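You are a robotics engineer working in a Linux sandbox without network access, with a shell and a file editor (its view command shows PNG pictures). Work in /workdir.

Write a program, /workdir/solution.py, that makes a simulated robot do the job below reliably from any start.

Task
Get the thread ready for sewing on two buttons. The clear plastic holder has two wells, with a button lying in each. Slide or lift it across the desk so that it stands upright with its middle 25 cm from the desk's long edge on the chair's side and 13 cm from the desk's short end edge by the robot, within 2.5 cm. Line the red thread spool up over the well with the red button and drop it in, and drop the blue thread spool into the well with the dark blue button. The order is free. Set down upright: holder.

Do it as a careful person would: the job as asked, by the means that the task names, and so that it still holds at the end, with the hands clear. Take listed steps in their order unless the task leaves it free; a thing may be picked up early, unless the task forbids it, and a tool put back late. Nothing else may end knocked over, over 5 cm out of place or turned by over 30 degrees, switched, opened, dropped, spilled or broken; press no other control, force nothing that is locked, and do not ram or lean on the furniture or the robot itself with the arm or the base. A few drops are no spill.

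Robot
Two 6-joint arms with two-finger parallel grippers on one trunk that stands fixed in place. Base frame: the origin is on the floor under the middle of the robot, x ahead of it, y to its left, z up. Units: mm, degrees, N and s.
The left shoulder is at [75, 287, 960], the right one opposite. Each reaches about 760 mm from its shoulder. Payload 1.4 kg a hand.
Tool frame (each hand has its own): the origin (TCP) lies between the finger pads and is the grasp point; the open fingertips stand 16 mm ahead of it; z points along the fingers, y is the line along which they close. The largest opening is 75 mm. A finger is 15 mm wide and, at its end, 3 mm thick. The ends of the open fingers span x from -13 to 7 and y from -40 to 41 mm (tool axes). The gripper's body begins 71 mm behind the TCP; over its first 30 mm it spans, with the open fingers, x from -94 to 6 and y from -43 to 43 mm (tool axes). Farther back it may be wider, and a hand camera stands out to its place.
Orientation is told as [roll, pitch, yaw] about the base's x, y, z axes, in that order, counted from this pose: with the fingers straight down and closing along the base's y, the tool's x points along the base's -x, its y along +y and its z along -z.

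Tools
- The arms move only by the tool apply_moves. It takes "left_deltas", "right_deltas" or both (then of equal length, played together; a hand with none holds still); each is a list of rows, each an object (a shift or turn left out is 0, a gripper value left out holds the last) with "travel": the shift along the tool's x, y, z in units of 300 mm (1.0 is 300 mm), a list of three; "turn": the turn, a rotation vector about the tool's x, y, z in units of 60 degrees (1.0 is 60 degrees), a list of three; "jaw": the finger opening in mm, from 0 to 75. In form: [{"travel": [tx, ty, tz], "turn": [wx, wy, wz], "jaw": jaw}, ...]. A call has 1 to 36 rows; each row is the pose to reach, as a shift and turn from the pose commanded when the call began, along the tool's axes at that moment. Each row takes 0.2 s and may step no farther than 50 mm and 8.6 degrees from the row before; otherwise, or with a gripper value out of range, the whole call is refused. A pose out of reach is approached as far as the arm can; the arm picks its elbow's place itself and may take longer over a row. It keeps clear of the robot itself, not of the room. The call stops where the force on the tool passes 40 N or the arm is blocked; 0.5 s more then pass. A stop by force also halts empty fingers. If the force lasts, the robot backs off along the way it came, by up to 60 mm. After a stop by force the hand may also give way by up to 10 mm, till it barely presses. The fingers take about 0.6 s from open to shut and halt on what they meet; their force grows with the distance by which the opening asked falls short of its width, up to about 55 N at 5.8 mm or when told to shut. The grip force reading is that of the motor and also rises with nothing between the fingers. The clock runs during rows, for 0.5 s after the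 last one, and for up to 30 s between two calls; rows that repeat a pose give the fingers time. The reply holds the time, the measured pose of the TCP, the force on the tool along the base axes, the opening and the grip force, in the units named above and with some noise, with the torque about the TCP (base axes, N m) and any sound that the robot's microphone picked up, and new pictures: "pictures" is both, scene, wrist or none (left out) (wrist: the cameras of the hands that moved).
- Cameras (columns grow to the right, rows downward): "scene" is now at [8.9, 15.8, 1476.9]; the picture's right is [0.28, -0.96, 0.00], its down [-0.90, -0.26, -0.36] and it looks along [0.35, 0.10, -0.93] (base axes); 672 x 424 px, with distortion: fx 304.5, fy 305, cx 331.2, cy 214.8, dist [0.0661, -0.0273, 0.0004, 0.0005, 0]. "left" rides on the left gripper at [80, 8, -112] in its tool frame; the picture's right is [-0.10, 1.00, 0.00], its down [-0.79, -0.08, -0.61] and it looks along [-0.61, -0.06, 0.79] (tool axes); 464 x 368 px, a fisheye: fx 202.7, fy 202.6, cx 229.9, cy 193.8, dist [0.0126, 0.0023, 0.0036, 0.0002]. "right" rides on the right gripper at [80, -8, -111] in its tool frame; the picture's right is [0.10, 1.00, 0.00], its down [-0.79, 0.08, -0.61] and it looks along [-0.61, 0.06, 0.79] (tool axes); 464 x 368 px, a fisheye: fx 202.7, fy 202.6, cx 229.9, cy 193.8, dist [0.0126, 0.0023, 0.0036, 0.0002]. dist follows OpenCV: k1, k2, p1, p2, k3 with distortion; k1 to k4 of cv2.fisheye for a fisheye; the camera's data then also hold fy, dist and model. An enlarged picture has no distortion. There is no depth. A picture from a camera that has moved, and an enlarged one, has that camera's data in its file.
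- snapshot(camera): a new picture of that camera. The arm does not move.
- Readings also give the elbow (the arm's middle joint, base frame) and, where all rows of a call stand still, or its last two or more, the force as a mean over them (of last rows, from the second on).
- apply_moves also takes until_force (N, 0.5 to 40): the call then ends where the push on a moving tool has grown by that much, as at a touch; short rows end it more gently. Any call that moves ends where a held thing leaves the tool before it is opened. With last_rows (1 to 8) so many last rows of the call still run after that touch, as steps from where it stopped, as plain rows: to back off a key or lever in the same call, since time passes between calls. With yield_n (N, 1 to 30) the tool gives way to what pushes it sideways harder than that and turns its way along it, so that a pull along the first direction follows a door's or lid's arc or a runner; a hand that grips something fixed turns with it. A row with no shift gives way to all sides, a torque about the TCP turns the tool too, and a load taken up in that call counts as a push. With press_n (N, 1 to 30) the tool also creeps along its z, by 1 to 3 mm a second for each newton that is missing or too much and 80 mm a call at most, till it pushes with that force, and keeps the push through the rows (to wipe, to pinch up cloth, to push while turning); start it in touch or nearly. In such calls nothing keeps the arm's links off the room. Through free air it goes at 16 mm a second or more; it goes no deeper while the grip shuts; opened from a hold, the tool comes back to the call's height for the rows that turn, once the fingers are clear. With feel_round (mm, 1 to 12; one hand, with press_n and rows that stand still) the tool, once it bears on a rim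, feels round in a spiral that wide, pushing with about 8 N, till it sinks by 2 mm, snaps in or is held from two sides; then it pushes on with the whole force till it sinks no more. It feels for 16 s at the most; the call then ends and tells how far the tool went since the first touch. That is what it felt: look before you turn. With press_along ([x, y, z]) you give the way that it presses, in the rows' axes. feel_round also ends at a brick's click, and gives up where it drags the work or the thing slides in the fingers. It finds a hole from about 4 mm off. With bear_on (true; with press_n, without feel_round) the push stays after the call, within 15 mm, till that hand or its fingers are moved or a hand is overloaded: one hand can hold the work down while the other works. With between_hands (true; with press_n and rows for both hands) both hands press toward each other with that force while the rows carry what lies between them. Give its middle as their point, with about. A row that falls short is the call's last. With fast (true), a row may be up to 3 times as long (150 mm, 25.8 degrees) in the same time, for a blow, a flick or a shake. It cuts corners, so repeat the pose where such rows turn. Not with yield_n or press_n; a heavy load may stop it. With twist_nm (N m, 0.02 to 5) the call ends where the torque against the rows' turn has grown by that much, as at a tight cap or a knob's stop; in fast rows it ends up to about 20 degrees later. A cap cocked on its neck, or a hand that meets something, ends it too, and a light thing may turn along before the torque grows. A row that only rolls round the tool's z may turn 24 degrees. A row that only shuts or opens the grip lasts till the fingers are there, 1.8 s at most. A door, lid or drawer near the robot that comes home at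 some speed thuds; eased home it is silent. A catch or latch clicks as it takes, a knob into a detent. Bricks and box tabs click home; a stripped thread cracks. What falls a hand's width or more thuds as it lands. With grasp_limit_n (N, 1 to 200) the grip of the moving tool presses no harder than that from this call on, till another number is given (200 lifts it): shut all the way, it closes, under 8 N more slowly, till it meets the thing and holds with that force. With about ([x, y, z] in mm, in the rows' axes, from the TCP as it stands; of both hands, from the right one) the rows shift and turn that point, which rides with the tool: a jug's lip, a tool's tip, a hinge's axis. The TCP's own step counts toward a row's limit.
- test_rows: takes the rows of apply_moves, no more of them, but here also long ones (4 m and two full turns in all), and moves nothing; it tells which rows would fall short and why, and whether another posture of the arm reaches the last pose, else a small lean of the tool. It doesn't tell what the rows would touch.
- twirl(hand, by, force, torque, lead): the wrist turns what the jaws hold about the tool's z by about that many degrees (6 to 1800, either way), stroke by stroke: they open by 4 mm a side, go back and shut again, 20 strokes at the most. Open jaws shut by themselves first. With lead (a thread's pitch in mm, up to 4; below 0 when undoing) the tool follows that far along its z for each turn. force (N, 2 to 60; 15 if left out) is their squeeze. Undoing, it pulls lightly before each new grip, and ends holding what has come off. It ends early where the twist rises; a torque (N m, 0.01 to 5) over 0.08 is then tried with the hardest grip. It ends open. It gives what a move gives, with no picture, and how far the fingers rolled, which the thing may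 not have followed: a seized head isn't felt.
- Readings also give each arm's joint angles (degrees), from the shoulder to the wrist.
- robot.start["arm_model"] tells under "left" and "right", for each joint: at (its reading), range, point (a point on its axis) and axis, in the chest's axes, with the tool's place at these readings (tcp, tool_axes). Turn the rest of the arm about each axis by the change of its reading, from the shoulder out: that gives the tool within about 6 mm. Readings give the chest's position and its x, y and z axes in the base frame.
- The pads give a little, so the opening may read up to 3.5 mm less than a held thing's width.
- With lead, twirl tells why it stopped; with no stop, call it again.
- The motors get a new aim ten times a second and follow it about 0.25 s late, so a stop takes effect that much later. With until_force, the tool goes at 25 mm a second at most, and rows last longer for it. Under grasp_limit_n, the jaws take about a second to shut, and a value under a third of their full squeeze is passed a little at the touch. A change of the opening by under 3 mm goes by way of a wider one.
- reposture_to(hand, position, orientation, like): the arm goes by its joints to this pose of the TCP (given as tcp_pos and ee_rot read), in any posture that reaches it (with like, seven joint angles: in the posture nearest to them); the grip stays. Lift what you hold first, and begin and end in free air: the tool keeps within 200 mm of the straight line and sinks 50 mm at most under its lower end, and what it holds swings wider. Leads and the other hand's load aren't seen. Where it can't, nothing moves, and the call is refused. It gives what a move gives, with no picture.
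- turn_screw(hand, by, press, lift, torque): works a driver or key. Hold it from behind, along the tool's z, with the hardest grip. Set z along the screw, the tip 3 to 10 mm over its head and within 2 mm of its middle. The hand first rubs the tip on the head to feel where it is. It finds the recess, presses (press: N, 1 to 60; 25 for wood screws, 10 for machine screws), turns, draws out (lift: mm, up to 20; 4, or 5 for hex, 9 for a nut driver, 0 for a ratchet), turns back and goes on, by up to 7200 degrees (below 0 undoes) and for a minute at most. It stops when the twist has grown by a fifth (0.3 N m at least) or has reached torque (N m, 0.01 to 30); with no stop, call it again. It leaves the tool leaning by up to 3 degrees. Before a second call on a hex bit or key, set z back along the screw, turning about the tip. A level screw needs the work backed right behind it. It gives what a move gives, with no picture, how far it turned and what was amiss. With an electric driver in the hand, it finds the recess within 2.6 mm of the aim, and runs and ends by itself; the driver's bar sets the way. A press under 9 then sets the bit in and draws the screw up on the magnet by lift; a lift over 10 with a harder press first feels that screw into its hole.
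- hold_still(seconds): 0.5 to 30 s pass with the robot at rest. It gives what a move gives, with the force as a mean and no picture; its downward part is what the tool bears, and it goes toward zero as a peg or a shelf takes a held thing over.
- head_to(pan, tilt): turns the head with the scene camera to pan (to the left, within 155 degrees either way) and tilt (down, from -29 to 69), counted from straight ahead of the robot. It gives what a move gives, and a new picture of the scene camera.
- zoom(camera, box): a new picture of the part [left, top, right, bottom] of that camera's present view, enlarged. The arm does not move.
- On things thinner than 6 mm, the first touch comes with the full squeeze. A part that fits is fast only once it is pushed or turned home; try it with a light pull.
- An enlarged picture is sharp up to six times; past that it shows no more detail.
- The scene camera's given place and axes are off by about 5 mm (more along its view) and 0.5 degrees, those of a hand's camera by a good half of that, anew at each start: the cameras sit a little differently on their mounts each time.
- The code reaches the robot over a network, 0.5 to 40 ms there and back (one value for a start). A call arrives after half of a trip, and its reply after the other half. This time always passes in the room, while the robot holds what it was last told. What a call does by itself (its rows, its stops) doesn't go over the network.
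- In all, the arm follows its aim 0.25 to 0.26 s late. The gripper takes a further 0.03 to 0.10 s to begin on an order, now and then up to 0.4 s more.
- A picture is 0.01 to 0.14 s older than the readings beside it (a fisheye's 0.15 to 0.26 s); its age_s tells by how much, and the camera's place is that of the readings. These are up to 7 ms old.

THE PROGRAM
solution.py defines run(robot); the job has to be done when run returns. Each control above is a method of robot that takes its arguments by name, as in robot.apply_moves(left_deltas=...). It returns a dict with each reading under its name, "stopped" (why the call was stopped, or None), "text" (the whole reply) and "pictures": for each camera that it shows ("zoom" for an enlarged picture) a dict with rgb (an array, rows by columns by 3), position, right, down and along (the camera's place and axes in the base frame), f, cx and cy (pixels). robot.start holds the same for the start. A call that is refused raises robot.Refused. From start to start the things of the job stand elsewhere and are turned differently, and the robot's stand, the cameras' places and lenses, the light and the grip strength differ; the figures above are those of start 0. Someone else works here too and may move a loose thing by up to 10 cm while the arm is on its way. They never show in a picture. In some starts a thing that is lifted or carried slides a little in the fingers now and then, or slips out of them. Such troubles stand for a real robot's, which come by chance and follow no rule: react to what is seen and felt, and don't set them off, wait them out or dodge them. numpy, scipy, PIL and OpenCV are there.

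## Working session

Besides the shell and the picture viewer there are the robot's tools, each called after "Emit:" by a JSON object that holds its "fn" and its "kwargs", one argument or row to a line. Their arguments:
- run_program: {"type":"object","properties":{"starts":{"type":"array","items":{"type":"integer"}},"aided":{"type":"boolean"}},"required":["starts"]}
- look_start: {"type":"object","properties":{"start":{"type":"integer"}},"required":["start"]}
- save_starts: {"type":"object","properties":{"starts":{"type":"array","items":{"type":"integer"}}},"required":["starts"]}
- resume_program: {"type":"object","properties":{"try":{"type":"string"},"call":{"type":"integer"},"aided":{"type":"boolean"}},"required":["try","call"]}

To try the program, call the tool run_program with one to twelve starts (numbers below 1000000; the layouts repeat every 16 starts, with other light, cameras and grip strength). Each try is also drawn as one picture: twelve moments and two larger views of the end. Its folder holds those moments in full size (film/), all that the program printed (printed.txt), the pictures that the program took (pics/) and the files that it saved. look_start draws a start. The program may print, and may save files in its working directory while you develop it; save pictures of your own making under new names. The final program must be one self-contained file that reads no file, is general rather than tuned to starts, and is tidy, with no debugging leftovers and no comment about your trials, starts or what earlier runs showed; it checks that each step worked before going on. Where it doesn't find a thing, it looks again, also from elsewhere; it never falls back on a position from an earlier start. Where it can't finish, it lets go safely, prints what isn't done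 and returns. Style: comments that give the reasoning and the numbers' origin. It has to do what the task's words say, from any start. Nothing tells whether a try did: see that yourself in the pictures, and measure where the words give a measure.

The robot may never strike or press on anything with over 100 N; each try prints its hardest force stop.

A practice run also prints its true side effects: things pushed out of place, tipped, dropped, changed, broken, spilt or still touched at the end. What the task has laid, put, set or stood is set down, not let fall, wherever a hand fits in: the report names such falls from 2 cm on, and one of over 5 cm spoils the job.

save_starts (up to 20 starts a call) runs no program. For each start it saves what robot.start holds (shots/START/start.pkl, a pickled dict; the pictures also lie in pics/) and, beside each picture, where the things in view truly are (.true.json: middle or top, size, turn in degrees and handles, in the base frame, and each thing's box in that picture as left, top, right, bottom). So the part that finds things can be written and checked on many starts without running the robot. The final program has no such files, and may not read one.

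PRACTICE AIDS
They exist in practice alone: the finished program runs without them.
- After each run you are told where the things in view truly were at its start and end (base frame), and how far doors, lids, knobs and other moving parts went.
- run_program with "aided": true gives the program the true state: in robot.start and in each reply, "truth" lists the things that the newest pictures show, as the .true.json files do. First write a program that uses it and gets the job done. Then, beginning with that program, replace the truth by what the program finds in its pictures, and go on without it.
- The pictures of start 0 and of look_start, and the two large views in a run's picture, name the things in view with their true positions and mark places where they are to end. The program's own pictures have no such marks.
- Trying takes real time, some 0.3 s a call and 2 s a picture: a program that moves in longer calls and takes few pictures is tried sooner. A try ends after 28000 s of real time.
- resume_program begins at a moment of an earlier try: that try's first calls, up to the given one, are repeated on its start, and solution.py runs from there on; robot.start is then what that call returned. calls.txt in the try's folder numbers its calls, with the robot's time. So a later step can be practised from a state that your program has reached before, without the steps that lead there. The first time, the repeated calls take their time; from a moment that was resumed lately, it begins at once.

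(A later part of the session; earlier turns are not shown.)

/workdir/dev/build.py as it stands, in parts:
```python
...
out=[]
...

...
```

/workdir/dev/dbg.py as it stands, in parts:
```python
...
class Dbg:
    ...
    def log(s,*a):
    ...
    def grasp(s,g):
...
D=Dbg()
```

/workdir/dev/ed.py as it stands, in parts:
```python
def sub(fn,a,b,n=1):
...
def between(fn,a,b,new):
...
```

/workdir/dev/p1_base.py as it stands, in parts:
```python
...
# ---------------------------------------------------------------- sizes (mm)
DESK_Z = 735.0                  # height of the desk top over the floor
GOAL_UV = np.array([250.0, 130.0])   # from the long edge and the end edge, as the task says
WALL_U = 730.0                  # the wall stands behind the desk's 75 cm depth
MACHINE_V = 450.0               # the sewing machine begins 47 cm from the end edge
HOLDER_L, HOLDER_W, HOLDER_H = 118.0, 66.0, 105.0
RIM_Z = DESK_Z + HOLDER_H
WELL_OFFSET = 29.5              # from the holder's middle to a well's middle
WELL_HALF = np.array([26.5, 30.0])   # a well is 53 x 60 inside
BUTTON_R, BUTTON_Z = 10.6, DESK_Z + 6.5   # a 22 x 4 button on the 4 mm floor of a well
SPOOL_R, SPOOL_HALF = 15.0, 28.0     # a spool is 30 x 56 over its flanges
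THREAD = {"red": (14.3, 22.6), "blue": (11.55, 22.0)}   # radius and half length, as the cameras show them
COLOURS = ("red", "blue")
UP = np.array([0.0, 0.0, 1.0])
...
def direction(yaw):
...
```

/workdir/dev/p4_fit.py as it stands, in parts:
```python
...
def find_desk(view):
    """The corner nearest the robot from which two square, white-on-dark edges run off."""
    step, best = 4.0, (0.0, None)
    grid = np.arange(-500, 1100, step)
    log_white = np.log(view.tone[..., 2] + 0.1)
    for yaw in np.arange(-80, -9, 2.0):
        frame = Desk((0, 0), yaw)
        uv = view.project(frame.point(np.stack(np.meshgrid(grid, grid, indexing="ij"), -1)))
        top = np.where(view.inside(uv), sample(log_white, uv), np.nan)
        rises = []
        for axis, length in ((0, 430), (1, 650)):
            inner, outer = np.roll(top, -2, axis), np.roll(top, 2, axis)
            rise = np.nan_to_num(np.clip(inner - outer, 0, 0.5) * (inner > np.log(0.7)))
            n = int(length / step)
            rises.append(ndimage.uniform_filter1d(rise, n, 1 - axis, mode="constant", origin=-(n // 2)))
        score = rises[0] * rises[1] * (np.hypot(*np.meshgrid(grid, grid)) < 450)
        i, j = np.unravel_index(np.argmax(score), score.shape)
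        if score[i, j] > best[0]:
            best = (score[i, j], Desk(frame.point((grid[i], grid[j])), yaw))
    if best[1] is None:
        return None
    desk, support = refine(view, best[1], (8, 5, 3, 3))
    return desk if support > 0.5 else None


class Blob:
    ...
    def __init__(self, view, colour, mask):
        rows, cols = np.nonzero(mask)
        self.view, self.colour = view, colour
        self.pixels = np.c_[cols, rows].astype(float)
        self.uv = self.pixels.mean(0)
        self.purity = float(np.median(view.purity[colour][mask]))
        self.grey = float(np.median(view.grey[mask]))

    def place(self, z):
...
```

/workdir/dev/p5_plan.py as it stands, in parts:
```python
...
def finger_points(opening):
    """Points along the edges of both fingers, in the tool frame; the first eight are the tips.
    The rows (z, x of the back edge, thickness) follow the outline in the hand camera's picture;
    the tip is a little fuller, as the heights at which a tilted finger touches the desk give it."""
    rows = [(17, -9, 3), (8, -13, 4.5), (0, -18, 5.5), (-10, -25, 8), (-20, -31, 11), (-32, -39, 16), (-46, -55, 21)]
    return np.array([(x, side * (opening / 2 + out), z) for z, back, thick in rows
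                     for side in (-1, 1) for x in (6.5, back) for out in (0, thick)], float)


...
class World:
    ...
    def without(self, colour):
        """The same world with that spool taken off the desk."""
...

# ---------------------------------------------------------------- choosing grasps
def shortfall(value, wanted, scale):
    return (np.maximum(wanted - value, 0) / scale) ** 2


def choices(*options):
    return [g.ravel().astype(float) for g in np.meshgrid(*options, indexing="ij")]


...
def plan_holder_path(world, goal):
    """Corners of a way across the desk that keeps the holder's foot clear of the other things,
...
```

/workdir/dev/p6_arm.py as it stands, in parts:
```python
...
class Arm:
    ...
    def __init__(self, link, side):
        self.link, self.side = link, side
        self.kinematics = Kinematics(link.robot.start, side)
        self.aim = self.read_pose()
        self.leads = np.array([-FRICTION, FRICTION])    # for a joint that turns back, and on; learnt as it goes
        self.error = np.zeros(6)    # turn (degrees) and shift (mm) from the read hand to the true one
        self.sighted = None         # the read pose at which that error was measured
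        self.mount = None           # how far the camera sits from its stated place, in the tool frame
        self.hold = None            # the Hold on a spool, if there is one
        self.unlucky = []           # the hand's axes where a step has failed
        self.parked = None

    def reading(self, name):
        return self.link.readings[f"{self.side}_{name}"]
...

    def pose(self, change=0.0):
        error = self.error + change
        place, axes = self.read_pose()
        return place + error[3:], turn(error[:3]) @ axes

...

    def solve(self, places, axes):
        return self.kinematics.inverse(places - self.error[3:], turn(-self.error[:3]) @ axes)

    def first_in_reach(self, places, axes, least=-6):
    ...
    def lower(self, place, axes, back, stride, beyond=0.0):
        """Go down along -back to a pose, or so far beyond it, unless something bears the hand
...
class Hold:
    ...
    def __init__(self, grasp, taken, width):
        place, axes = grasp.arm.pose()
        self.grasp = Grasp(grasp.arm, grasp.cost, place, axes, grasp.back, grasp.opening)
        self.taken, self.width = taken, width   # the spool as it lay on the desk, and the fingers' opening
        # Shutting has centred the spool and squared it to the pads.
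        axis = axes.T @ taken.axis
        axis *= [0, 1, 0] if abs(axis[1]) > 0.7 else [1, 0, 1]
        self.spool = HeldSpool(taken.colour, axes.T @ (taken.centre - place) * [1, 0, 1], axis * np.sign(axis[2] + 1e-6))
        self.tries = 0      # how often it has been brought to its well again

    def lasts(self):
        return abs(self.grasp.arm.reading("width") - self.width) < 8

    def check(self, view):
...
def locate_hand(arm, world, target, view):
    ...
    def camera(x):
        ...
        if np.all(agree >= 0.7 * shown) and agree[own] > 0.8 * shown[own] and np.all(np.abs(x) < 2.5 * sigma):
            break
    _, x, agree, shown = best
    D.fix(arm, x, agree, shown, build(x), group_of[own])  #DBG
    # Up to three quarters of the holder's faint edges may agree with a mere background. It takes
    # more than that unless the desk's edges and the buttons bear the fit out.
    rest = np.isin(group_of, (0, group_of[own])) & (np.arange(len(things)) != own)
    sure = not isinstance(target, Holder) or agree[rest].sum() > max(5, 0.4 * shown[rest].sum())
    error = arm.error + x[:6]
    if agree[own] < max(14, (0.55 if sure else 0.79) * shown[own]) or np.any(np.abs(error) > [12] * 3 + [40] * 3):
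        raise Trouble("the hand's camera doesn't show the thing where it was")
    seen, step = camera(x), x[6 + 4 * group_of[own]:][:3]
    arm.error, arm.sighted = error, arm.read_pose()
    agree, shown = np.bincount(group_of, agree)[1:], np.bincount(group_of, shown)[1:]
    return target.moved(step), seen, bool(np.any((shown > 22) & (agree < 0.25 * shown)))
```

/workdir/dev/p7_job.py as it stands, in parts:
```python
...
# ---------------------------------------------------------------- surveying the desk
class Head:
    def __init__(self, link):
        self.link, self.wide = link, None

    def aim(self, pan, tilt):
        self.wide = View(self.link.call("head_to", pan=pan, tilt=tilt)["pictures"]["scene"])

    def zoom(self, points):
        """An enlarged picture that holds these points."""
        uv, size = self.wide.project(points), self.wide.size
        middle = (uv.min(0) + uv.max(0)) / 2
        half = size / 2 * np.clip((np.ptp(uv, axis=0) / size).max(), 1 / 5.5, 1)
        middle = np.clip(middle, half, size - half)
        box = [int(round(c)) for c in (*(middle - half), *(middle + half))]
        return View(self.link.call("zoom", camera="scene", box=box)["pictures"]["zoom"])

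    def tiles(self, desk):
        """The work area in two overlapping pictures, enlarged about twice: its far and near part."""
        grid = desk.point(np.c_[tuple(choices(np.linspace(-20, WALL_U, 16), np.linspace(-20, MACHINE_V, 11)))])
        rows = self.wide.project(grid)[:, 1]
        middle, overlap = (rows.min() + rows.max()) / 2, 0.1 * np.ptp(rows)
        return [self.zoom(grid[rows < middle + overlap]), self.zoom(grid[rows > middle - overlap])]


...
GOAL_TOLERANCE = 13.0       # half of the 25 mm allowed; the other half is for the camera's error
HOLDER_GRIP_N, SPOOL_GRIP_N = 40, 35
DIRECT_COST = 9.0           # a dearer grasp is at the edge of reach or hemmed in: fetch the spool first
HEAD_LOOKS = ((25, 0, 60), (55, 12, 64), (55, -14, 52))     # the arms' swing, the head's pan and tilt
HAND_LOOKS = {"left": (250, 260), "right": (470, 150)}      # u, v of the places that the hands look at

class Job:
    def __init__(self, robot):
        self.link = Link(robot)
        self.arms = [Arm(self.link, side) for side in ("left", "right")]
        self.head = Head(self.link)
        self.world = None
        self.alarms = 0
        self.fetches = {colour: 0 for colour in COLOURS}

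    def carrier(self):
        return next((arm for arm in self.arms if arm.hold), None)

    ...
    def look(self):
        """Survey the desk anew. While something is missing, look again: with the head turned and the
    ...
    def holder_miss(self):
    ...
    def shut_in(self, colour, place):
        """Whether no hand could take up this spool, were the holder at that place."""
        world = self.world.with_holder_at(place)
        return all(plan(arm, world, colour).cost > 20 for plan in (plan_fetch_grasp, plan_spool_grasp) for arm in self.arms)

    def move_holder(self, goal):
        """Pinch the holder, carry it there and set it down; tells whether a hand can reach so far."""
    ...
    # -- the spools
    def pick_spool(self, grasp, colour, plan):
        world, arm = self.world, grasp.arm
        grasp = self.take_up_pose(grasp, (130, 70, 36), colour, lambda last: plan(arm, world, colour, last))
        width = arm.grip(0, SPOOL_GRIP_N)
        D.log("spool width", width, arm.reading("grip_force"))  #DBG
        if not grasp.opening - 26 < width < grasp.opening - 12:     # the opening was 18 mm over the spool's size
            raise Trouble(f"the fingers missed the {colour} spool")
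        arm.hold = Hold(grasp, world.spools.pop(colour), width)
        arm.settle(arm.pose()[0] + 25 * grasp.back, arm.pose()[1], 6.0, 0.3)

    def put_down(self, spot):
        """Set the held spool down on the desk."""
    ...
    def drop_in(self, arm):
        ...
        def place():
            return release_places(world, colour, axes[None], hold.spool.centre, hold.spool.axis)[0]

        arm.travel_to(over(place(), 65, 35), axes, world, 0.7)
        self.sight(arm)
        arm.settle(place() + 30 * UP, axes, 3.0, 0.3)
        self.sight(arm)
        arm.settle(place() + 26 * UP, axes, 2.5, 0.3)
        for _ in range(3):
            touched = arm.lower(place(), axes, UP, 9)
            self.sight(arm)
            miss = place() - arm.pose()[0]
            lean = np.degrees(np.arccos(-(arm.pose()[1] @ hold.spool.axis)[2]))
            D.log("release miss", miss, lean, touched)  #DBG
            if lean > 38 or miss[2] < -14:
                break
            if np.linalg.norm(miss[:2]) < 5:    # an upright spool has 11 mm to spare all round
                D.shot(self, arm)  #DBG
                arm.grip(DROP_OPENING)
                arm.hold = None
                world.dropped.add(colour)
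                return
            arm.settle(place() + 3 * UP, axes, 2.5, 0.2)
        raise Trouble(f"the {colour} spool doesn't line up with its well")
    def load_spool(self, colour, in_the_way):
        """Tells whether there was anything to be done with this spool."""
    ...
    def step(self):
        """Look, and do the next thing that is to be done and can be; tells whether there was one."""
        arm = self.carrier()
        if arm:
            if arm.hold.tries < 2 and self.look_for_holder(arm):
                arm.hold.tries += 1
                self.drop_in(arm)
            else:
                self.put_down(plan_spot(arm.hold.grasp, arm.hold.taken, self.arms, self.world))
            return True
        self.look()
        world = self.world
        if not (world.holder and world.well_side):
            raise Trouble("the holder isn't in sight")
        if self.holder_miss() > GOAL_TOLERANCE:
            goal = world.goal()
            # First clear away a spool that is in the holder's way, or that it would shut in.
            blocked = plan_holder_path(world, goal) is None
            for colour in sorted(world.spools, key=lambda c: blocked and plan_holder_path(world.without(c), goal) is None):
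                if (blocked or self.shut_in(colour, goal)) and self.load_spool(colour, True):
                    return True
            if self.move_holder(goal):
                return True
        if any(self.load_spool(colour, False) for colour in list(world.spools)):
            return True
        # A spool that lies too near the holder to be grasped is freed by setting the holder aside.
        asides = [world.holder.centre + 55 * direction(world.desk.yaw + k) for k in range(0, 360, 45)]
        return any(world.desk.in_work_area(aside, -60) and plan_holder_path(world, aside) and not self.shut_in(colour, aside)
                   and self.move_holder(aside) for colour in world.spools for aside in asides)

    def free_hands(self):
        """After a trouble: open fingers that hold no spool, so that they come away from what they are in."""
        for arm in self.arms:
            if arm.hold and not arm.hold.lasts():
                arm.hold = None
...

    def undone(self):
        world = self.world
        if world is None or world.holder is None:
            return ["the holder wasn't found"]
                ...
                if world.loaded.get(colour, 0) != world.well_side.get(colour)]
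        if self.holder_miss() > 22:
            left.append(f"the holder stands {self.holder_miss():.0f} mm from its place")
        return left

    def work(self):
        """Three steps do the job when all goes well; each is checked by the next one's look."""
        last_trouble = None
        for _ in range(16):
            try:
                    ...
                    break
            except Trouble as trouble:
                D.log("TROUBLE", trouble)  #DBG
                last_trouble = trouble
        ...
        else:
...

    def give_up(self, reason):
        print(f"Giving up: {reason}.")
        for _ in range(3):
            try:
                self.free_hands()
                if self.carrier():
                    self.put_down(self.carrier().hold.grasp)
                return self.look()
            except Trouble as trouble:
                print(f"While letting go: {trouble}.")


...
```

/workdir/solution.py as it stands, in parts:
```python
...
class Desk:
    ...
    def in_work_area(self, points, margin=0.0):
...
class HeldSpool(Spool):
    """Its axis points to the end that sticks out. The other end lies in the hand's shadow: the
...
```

Emit:
{"fn": "run_program", "kwargs": {
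  "starts": [1,3,13,14],
  "aided": true
}}

```text
start 1: the program ran to its end; ended at 240 s after 131 calls; force stops 0; side effects: none; picture: runs/020_start1/film.png
truly, at the start (base frame, mm): case holder middle [603.0, -138.0, 787.0], turned -45.0 degrees; sewing desk right end top [474.0, 163.0, 735.0], turned -45.0 degrees; thread spool middle [460.0, 177.0, 750.0], turned -60.0 degrees; case holder first cell top [582.0, -117.0, 739.0], turned -45.0 degrees; thread spool middle [552.0, 85.0, 750.0], turned -60.0 degrees
truly, at the end (base frame, mm): case holder middle [425.0, 43.0, 787.0], turned -45.0 degrees; sewing desk right end top [474.0, 163.0, 735.0], turned -45.0 degrees; thread spool middle [405.0, 48.0, 771.0], turned 31.0 degrees; case holder first cell top [404.0, 64.0, 739.0], turned -45.0 degrees; thread spool middle [444.0, 24.0, 771.0], turned 51.0 degrees; case holder second cell top [445.0, 22.0, 739.0], turned -45.0 degrees; handwheel middle [653.0, 335.0, 957.0], turned to -0.0 degrees (shut 0.0, open 360.0); bobbin winder latch middle [672.0, 354.0, 1027.0], slid to 0.0 (shut 0.0, open 7.0); bobbin winder shaft middle [691.0, 373.0, 1023.0], turned to -0.0 degrees (shut 0.0, open 360.0); sewing machine power switch middle [641.0, 360.0, 821.0], slid to -0.0 (shut 0.0, open 10.0); speed slider middle [704.0, 471.0, 814.0], slid to 0.0 (shut 0.0, open 58.0)
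truly, parts that move: handwheel turns from 0 (shut) to 360 (open) degrees: -0 at the start, -0 to -0 on the way, -0 at the end; bobbin winder latch slides from 0 (shut) to 7 (open) mm: 0 at the start, 0 to 0 on the way, 0 at the end; bobbin winder shaft turns from 0 (shut) to 360 (open) degrees: -0 at the start, -0 to -0 on the way, -0 at the end; sewing machine power switch slides from 0 (shut) to 10 (open) mm: -0 at the start, -0 to -0 on the way, -0 at the end; speed slider slides from 0 (shut) to 58 (open) mm: 0 at the start, 0 to 0 on the way, 0 at the end; dot stitch key slides from 0 (shut) to 2 (open) mm: -0 at the start, -0 to -0 on the way, -0 at the end; button stitch key slides from 0 (shut) to 2 (open) mm: -0 at the start, -0 to -0 on the way, -0 at the end; cross stitch key slides from 0 (shut) to 2 (open) mm: -0 at the start, -0 to -0 on the way, -0 at the end
scenario blind
Done.

start 3: the program ran to its end; ended at 367 s after 189 calls; force stops 0; side effects: none; picture: runs/020_start3/film.png
truly, at the start (base frame, mm): case holder middle [521.0, -193.0, 787.0], turned -45.0 degrees; sewing desk right end top [509.0, 127.0, 735.0], turned -45.0 degrees; thread spool middle [495.0, 142.0, 750.0], turned -60.0 degrees; case holder first cell top [500.0, -172.0, 739.0], turned -45.0 degrees; thread spool middle [587.0, 50.0, 750.0], turned -60.0 degrees; case holder second cell top [542.0, -214.0, 739.0], turned -45.0 degrees; handwheel middle [688.0, 300.0, 957.0], turned to -0.0 degrees (shut 0.0, open 360.0); bobbin winder latch middle [708.0, 319.0, 1027.0], slid to 0.0 (shut 0.0, open 7.0); bobbin winder shaft middle [726.0, 338.0, 1023.0], turned to -0.0 degrees (shut 0.0, open 360.0); sewing machine power switch middle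 [677.0, 325.0, 821.0], slid to -0.0 (shut 0.0, open 10.0)
truly, at the end (base frame, mm): case holder middle [460.0, 4.0, 787.0], turned -44.0 degrees; sewing desk right end top [509.0, 127.0, 735.0], turned -45.0 degrees; thread spool middle [441.0, 24.0, 771.0], turned 18.0 degrees; case holder first cell top [439.0, 25.0, 739.0], turned -44.0 degrees; thread spool middle [491.0, -8.0, 771.0], turned 45.0 degrees; case holder second cell top [481.0, -16.0, 739.0], turned -44.0 degrees; handwheel middle [688.0, 300.0, 957.0], turned to -0.0 degrees (shut 0.0, open 360.0); bobbin winder latch middle [708.0, 319.0, 1027.0], slid to 0.0 (shut 0.0, open 7.0); bobbin winder shaft middle [726.0, 338.0, 1023.0], turned to -0.0 degrees (shut 0.0, open 360.0); sewing machine power switch middle [677.0, 325.0, 821.0], slid to -0.0 (shut 0.0, open 10.0)
truly, parts that move: handwheel turns from 0 (shut) to 360 (open) degrees: -0 at the start, -0 to -0 on the way, -0 at the end; bobbin winder latch slides from 0 (shut) to 7 (open) mm: 0 at the start, 0 to 0 on the way, 0 at the end; bobbin winder shaft turns from 0 (shut) to 360 (open) degrees: -0 at the start, -0 to -0 on the way, -0 at the end; sewing machine power switch slides from 0 (shut) to 10 (open) mm: -0 at the start, -0 to -0 on the way, -0 at the end; dot stitch key slides from 0 (shut) to 2 (open) mm: -0 at the start, -0 to -0 on the way, -0 at the end; button stitch key slides from 0 (shut) to 2 (open) mm: -0 at the start, -0 to -0 on the way, -0 at the end; cross stitch key slides from 0 (shut) to 2 (open) mm: -0 at the start, -0 to -0 on the way, -0 at the end; speed slider slides from 0 (shut) to 58 (open) mm: 0 at the start, 0 to 0 on the way, 0 at the end
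scenario blindH
Done.

start 13: the program ran to its end; ended at 325 s after 159 calls; force stops 0; side effects: none; picture: runs/020_start13/film.png
truly, at the start (base frame, mm): case holder middle [665.0, -251.0, 787.0], turned -45.0 degrees; sewing desk right end top [544.0, 92.0, 735.0], turned -45.0 degrees; thread spool middle [530.0, 106.0, 750.0], turned -60.0 degrees; case holder first cell top [644.0, -231.0, 739.0], turned -45.0 degrees; thread spool middle [622.0, 14.0, 750.0], turned -60.0 degrees; case holder second cell top [686.0, -272.0, 739.0], turned -45.0 degrees; handwheel middle [724.0, 264.0, 957.0], turned to -0.0 degrees (shut 0.0, open 360.0); bobbin winder latch middle [743.0, 284.0, 1027.0], slid to 0.0 (shut 0.0, open 7.0)
truly, at the end (base frame, mm): case holder middle [495.0, -28.0, 787.0], turned -45.0 degrees; sewing desk right end top [544.0, 92.0, 735.0], turned -45.0 degrees; thread spool middle [460.0, -9.0, 770.0], turned 53.0 degrees; case holder first cell top [474.0, -7.0, 739.0], turned -45.0 degrees; thread spool middle [503.0, -57.0, 771.0], turned 21.0 degrees; case holder second cell top [515.0, -49.0, 739.0], turned -45.0 degrees; handwheel middle [724.0, 264.0, 957.0], turned to -0.0 degrees (shut 0.0, open 360.0); bobbin winder latch middle [743.0, 284.0, 1027.0], slid to 0.0 (shut 0.0, open 7.0)
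truly, parts that move: handwheel turns from 0 (shut) to 360 (open) degrees: -0 at the start, -0 to -0 on the way, -0 at the end; bobbin winder latch slides from 0 (shut) to 7 (open) mm: 0 at the start, 0 to 0 on the way, 0 at the end; dot stitch key slides from 0 (shut) to 2 (open) mm: -0 at the start, -0 to -0 on the way, -0 at the end; sewing machine power switch slides from 0 (shut) to 10 (open) mm: -0 at the start, -0 to -0 on the way, -0 at the end; bobbin winder shaft turns from 0 (shut) to 360 (open) degrees: -0 at the start, -0 to -0 on the way, -0 at the end; speed slider slides from 0 (shut) to 58 (open) mm: 0 at the start, 0 to 0 on the way, 0 at the end; button stitch key slides from 0 (shut) to 2 (open) mm: -0 at the start, -0 to -0 on the way, -0 at the end; cross stitch key slides from 0 (shut) to 2 (open) mm: -0 at the start, -0 to -0 on the way, -0 at the end
scenario blind
Done.

start 14: the program ran to its end; ended at 253 s after 128 calls; force stops 0; side effects: none; picture: runs/020_start14/film.png
truly, at the start (base frame, mm): case holder middle [604.0, -113.0, 787.0], turned -45.0 degrees; sewing desk right end top [509.0, 127.0, 735.0], turned -45.0 degrees; thread spool middle [495.0, 142.0, 750.0], turned -60.0 degrees; case holder first cell top [583.0, -92.0, 739.0], turned -45.0 degrees; thread spool middle [587.0, 50.0, 750.0], turned -60.0 degrees; case holder second cell top [625.0, -134.0, 739.0], turned -45.0 degrees; coat button middle [583.0, -92.0, 741.0], turned -45.0 degrees
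truly, at the end (base frame, mm): case holder middle [458.0, 5.0, 787.0], turned -45.0 degrees; sewing desk right end top [509.0, 127.0, 735.0], turned -45.0 degrees; thread spool middle [440.0, 26.0, 775.0], turned 47.0 degrees; case holder first cell top [437.0, 25.0, 739.0], turned -45.0 degrees; thread spool middle [478.0, -32.0, 771.0], turned 64.0 degrees; case holder second cell top [479.0, -16.0, 739.0], turned -45.0 degrees; handwheel middle [688.0, 300.0, 957.0], turned to -0.0 degrees (shut 0.0, open 360.0); bobbin winder latch middle [708.0, 319.0, 1027.0], slid to 0.0 (shut 0.0, open 7.0); bobbin winder shaft middle [726.0, 338.0, 1023.0], turned to -0.0 degrees (shut 0.0, open 360.0); sewing machine power switch middle [677.0, 325.0, 821.0], slid to -0.0 (shut 0.0, open 10.0)
truly, parts that move: handwheel turns from 0 (shut) to 360 (open) degrees: -0 at the start, -0 to -0 on the way, -0 at the end; bobbin winder latch slides from 0 (shut) to 7 (open) mm: 0 at the start, 0 to 0 on the way, 0 at the end; sewing machine power switch slides from 0 (shut) to 10 (open) mm: -0 at the start, -0 to -0 on the way, -0 at the end; bobbin winder shaft turns from 0 (shut) to 360 (open) degrees: -0 at the start, -0 to -0 on the way, -0 at the end; dot stitch key slides from 0 (shut) to 2 (open) mm: -0 at the start, -0 to -0 on the way, -0 at the end; button stitch key slides from 0 (shut) to 2 (open) mm: -0 at the start, -0 to -0 on the way, -0 at the end; cross stitch key slides from 0 (shut) to 2 (open) mm: -0 at the start, -0 to -0 on the way, -0 at the end; speed slider slides from 0 (shut) to 58 (open) mm: 0 at the start, 0 to 0 on the way, 0 at the end
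scenario blindH
Done.
```

```bash
cd /workdir/dev; mv INJECT INJECT.off; for r in 1 3 13 14; do echo "== $r"; grep -E "TROUBLE|STOP|TEXT|INJECT|survey desk|hand look| fix " /workdir/runs/020_start$r/dbg.txt | sed -E 's/survey desk \[[^]]*\] [-0-9.]+ //; s/clutter.*//' | cut -c1-170 | awk '$1<=52' | grep -v "H[0-9]*/[0-9]* B.*tgt" | head -16; done
```

```text
== 1
  0   0.0 INJECT blind
  6   6.2 holder [[499.7 126.1] -43.10] red side -1 buttons [red blue] loaded {} spools [[red [180.5 245.7] 69.14]] 
 12  18.0 holder [[500.1 126.2] -42.87] red side -1 buttons [red blue] loaded {} spools [[red [180.4 245.5] 69.03]] 
 16  23.6 holder [[499.8 126.4] -43.49] red side -1 buttons [red blue] loaded {} spools [[red [180.7 245.6] 69.17]] 
 16  23.6 hand look left 1.04 [441.1 246.  895. ]
 18  31.3 fix l [ 2.6  0.5 -0.2] [-15.1  -4.6   5.1] tgt [ 0.1 -0.4 -0.1  0. ] D37/47 S32/32 H0/0 B0/0 B0/0
 19  35.5 holder [[499.8 126.4] -43.49] red side -1 buttons [red blue] loaded {} spools [[red [180.7 245.6] 69.17] [blue [311. 249.] 70.15]] 
 21  46.7 fix r [ 1.2 -2.3  0.5] [-12.   -1.4   6.6] tgt [ 4.2  0.2 -0.9  0. ] D19/19 S31/32 S32/32 H84/84 B20/20 B19/20
 24  50.5 fix r [ 1.2 -2.3  0.7] [-13.   -0.1   6.4] tgt [-0.1 -0.9 -0.1  0. ] D15/16 S30/32 S32/32 H75/84 B20/20 B19/20
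 30  58.2 fix r [ 1.2 -2.5  0.5] [-12.9  -0.3   7.2] tgt [-0.2  0.1 -0.   0. ] D15/15 S29/32 S32/32 H68/71 B20/20 B10/20
 32  65.1 fix r [ 1.2 -2.3  0.5] [-13.1  -0.2   6.7] tgt [ 0.4 -0.  -0.1  0. ] D15/15 S29/32 S32/32 H66/71 B20/20 B11/20
== 3
  0   0.0 INJECT blindH
  5   5.1 holder None red side None buttons [] loaded {} spools [[red [182.3 248.4] 69.06] [blue [312.3 248.3] 69.04]] 
 10  14.6 holder None red side None buttons [] loaded {} spools [[red [182.4 248.6] 69.00] [blue [312.7 248.9] 68.02]] 
 13  19.6 holder None red side None buttons [] loaded {} spools [[red [182.2 248. ] 68.82] [blue [311.9 248. ] 69.69]] 
 13  19.6 hand look left 2.19 [480.8 205.8 895. ]
 15  27.1 fix l [-0.7 -2.4  0.9] [ -7.9 -10.7   3.2] tgt [-0.2 -0.1 -0.1  0. ] D41/43 S32/32 S32/32
 16  30.7 holder None red side None buttons [] loaded {} spools [[red [182.2 248. ] 68.82] [blue [311.9 248. ] 69.69]] 
 16  30.7 hand look right 2.61 [ 501.2 -184.6  895. ]
 18  40.1 fix r [ 0.2  3.5 -0.8] [ -7.5 -12.3   0.3] tgt [0.4 0.2 0.1 0. ] D55/55 S32/32 S32/32
 19  43.9 holder [[435.3  32.5] -44.34] red side -1 buttons [red blue] loaded {} spools [[red [182.2 248. ] 68.82] [blue [311.9 248. ] 69.69]] 
 21  49.6 fix r [ 0.3  3.6 -0.8] [ -9.8 -12.9  -1.8] tgt [-0.7  0.1 -0.7  0. ] D74/74 S32/32 S32/32 H84/84 B20/20 B20/20
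 23  52.5 fix r [ 0.3  3.5 -0.8] [-10.1 -13.6  -2.3] tgt [-0.3 -0.1 -0.2  0. ] D67/69 S32/32 S16/16 H80/80 B20/20 B18/20
 30  61.8 fix r [ 0.2  3.7 -0.6] [-10.1 -13.2  -1.9] tgt [-0.1 -0.7 -2.2  0. ] D60/62 S31/32 S0/0 H58/66 B20/20 B19/20
 32  65.4 fix r [ 0.3  3.7 -0.6] [-10.1 -13.1  -2.2] tgt [-1.1  1.2  0.3  0. ] D59/62 S32/32 S28/32 H65/72 B17/20 B13/20
 48  94.2 holder [[263.6 122. ] -43.95] red side -1 buttons [red blue] loaded {} spools [[red [182.3 248.2] 68.67]] 
== 13
  0   0.0 INJECT blind
  6   6.0 holder [[534.7  91.7] -44.96] red side -1 buttons [red blue] loaded {} spools [[red [184.7 252.2] 69.34]] 
 12  18.7 holder [[534.4  91.4] -45.06] red side -1 buttons [red blue] loaded {} spools [[red [184.7 252. ] 68.97]] 
 16  25.5 holder [[534.9  92. ] -45.03] red side -1 buttons [red blue] loaded {} spools [[red [184.6 251.9] 69.30]] 
 16  25.5 hand look left 2.58 [489.9 154.3 895. ]
 18  34.5 fix l [1.1 1.9 1.9] [3.7 9.2 4.4] tgt [0.1 0.  0.  0. ] D54/56 S32/32 H0/0 B0/0 B0/0
 19  38.6 holder [[534.9  92. ] -45.03] red side -1 buttons [red blue] loaded {} spools [[red [184.6 251.9] 69.30] [blue [316.1 250.8] 68.03]] 
 22  49.9 fix r [ 1.5  1.2 -1.2] [5.4 1.5 0.4] tgt [-1.3  2.1 -0.3  0. ] D13/13 S31/32 S32/32 H65/65 B20/20 B13/14
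 24  53.0 fix r [ 1.4  1.4 -1.4] [ 4.9  1.2 -1.2] tgt [-0.4  0.3 -0.1  0. ] D15/15 S31/32 S32/32 H81/83 B20/20 B20/20
 29  60.7 fix r [ 1.3  1.4 -1.6] [ 3.9  2.  -1.3] tgt [-0.7 -1.2  0.1  0. ] D15/15 S30/32 S28/32 H66/70 B20/20 B12/20
 31  68.8 fix r [ 1.4  1.4 -1.5] [ 3.7  1.8 -1.6] tgt [-1.1  1.2 -0.   0. ] D15/15 S30/32 S27/32 H69/69 B18/20 B20/20
== 14
  0   0.0 INJECT blindH
  5   7.5 holder None red side None buttons [] loaded {} spools [[red [181.7 248.1] 68.62] [blue [311.2 248.1] 68.27]] 
 10  17.3 holder None red side None buttons [] loaded {} spools [[red [181.7 247.8] 68.59] [blue [311.2 247.9] 68.81]] 
 13  22.8 holder None red side None buttons [] loaded {} spools [[red [181.8 248.1] 68.66] [blue [311.5 248.2] 69.30]] 
 13  22.8 hand look left 2.20 [493.2 214.9 895. ]
 15  30.8 fix l [ 1.3 -0.8 -0.6] [5.  0.3 2.3] tgt [-0.1 -0.  -0.   0. ] D42/43 S32/32 S32/32
 16  34.3 holder [[449.  142.2] 319.08] red side None buttons [] loaded {} spools [[red [181.8 248.1] 68.66] [blue [311.5 248.2] 69.30]] 
 16  34.3 hand look right 3.31 [ 514.2 -175.4  895. ]
 18  41.1 fix r [-0.2  0.8 -0.5] [ 9.  -8.6  4.1] tgt [-2.  -1.2 -0.1  0. ] D48/48 S32/32 S31/32 H72/76
 19  45.6 holder [[449.  142.2] 319.08] red side -1 buttons [red blue] loaded {} spools [[red [181.8 248.1] 68.66] [blue [311.5 248.2] 69.30]] 
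 21  52.3 fix r [-0.4  1.1 -0.2] [ 7.6 -6.1 -0.1] tgt [-2.1  8.1 -3.5  0. ] D19/19 S31/32 S32/32 H84/84 B6/20 B3/20
 23  58.3 fix r [-0.5  1.2 -0.4] [ 7.5 -4.3 -0.5] tgt [-1.   2.2 -0.2  0. ] D17/17 S31/32 S32/32 H75/82 B3/20 B5/20
 28  69.7 fix r [-0.6  0.9 -0.3] [ 6.2 -2.8 -0.1] tgt [0.1 1.5 0.1 0. ] D16/16 S30/32 S31/32 H70/70 B4/20 B3/20
 30  78.2 fix r [-0.6  0.9 -0.3] [ 6.3 -2.6 -0.7] tgt [-0.7  1.3 -0.4  0. ] D16/16 S30/32 S31/32 H69/71 B4/20 B3/20
 49 114.0 holder [[251.3 125.9] 315.49] red side -1 buttons [red blue] loaded {} spools [[red [181.8 248. ] 68.45]] 
```

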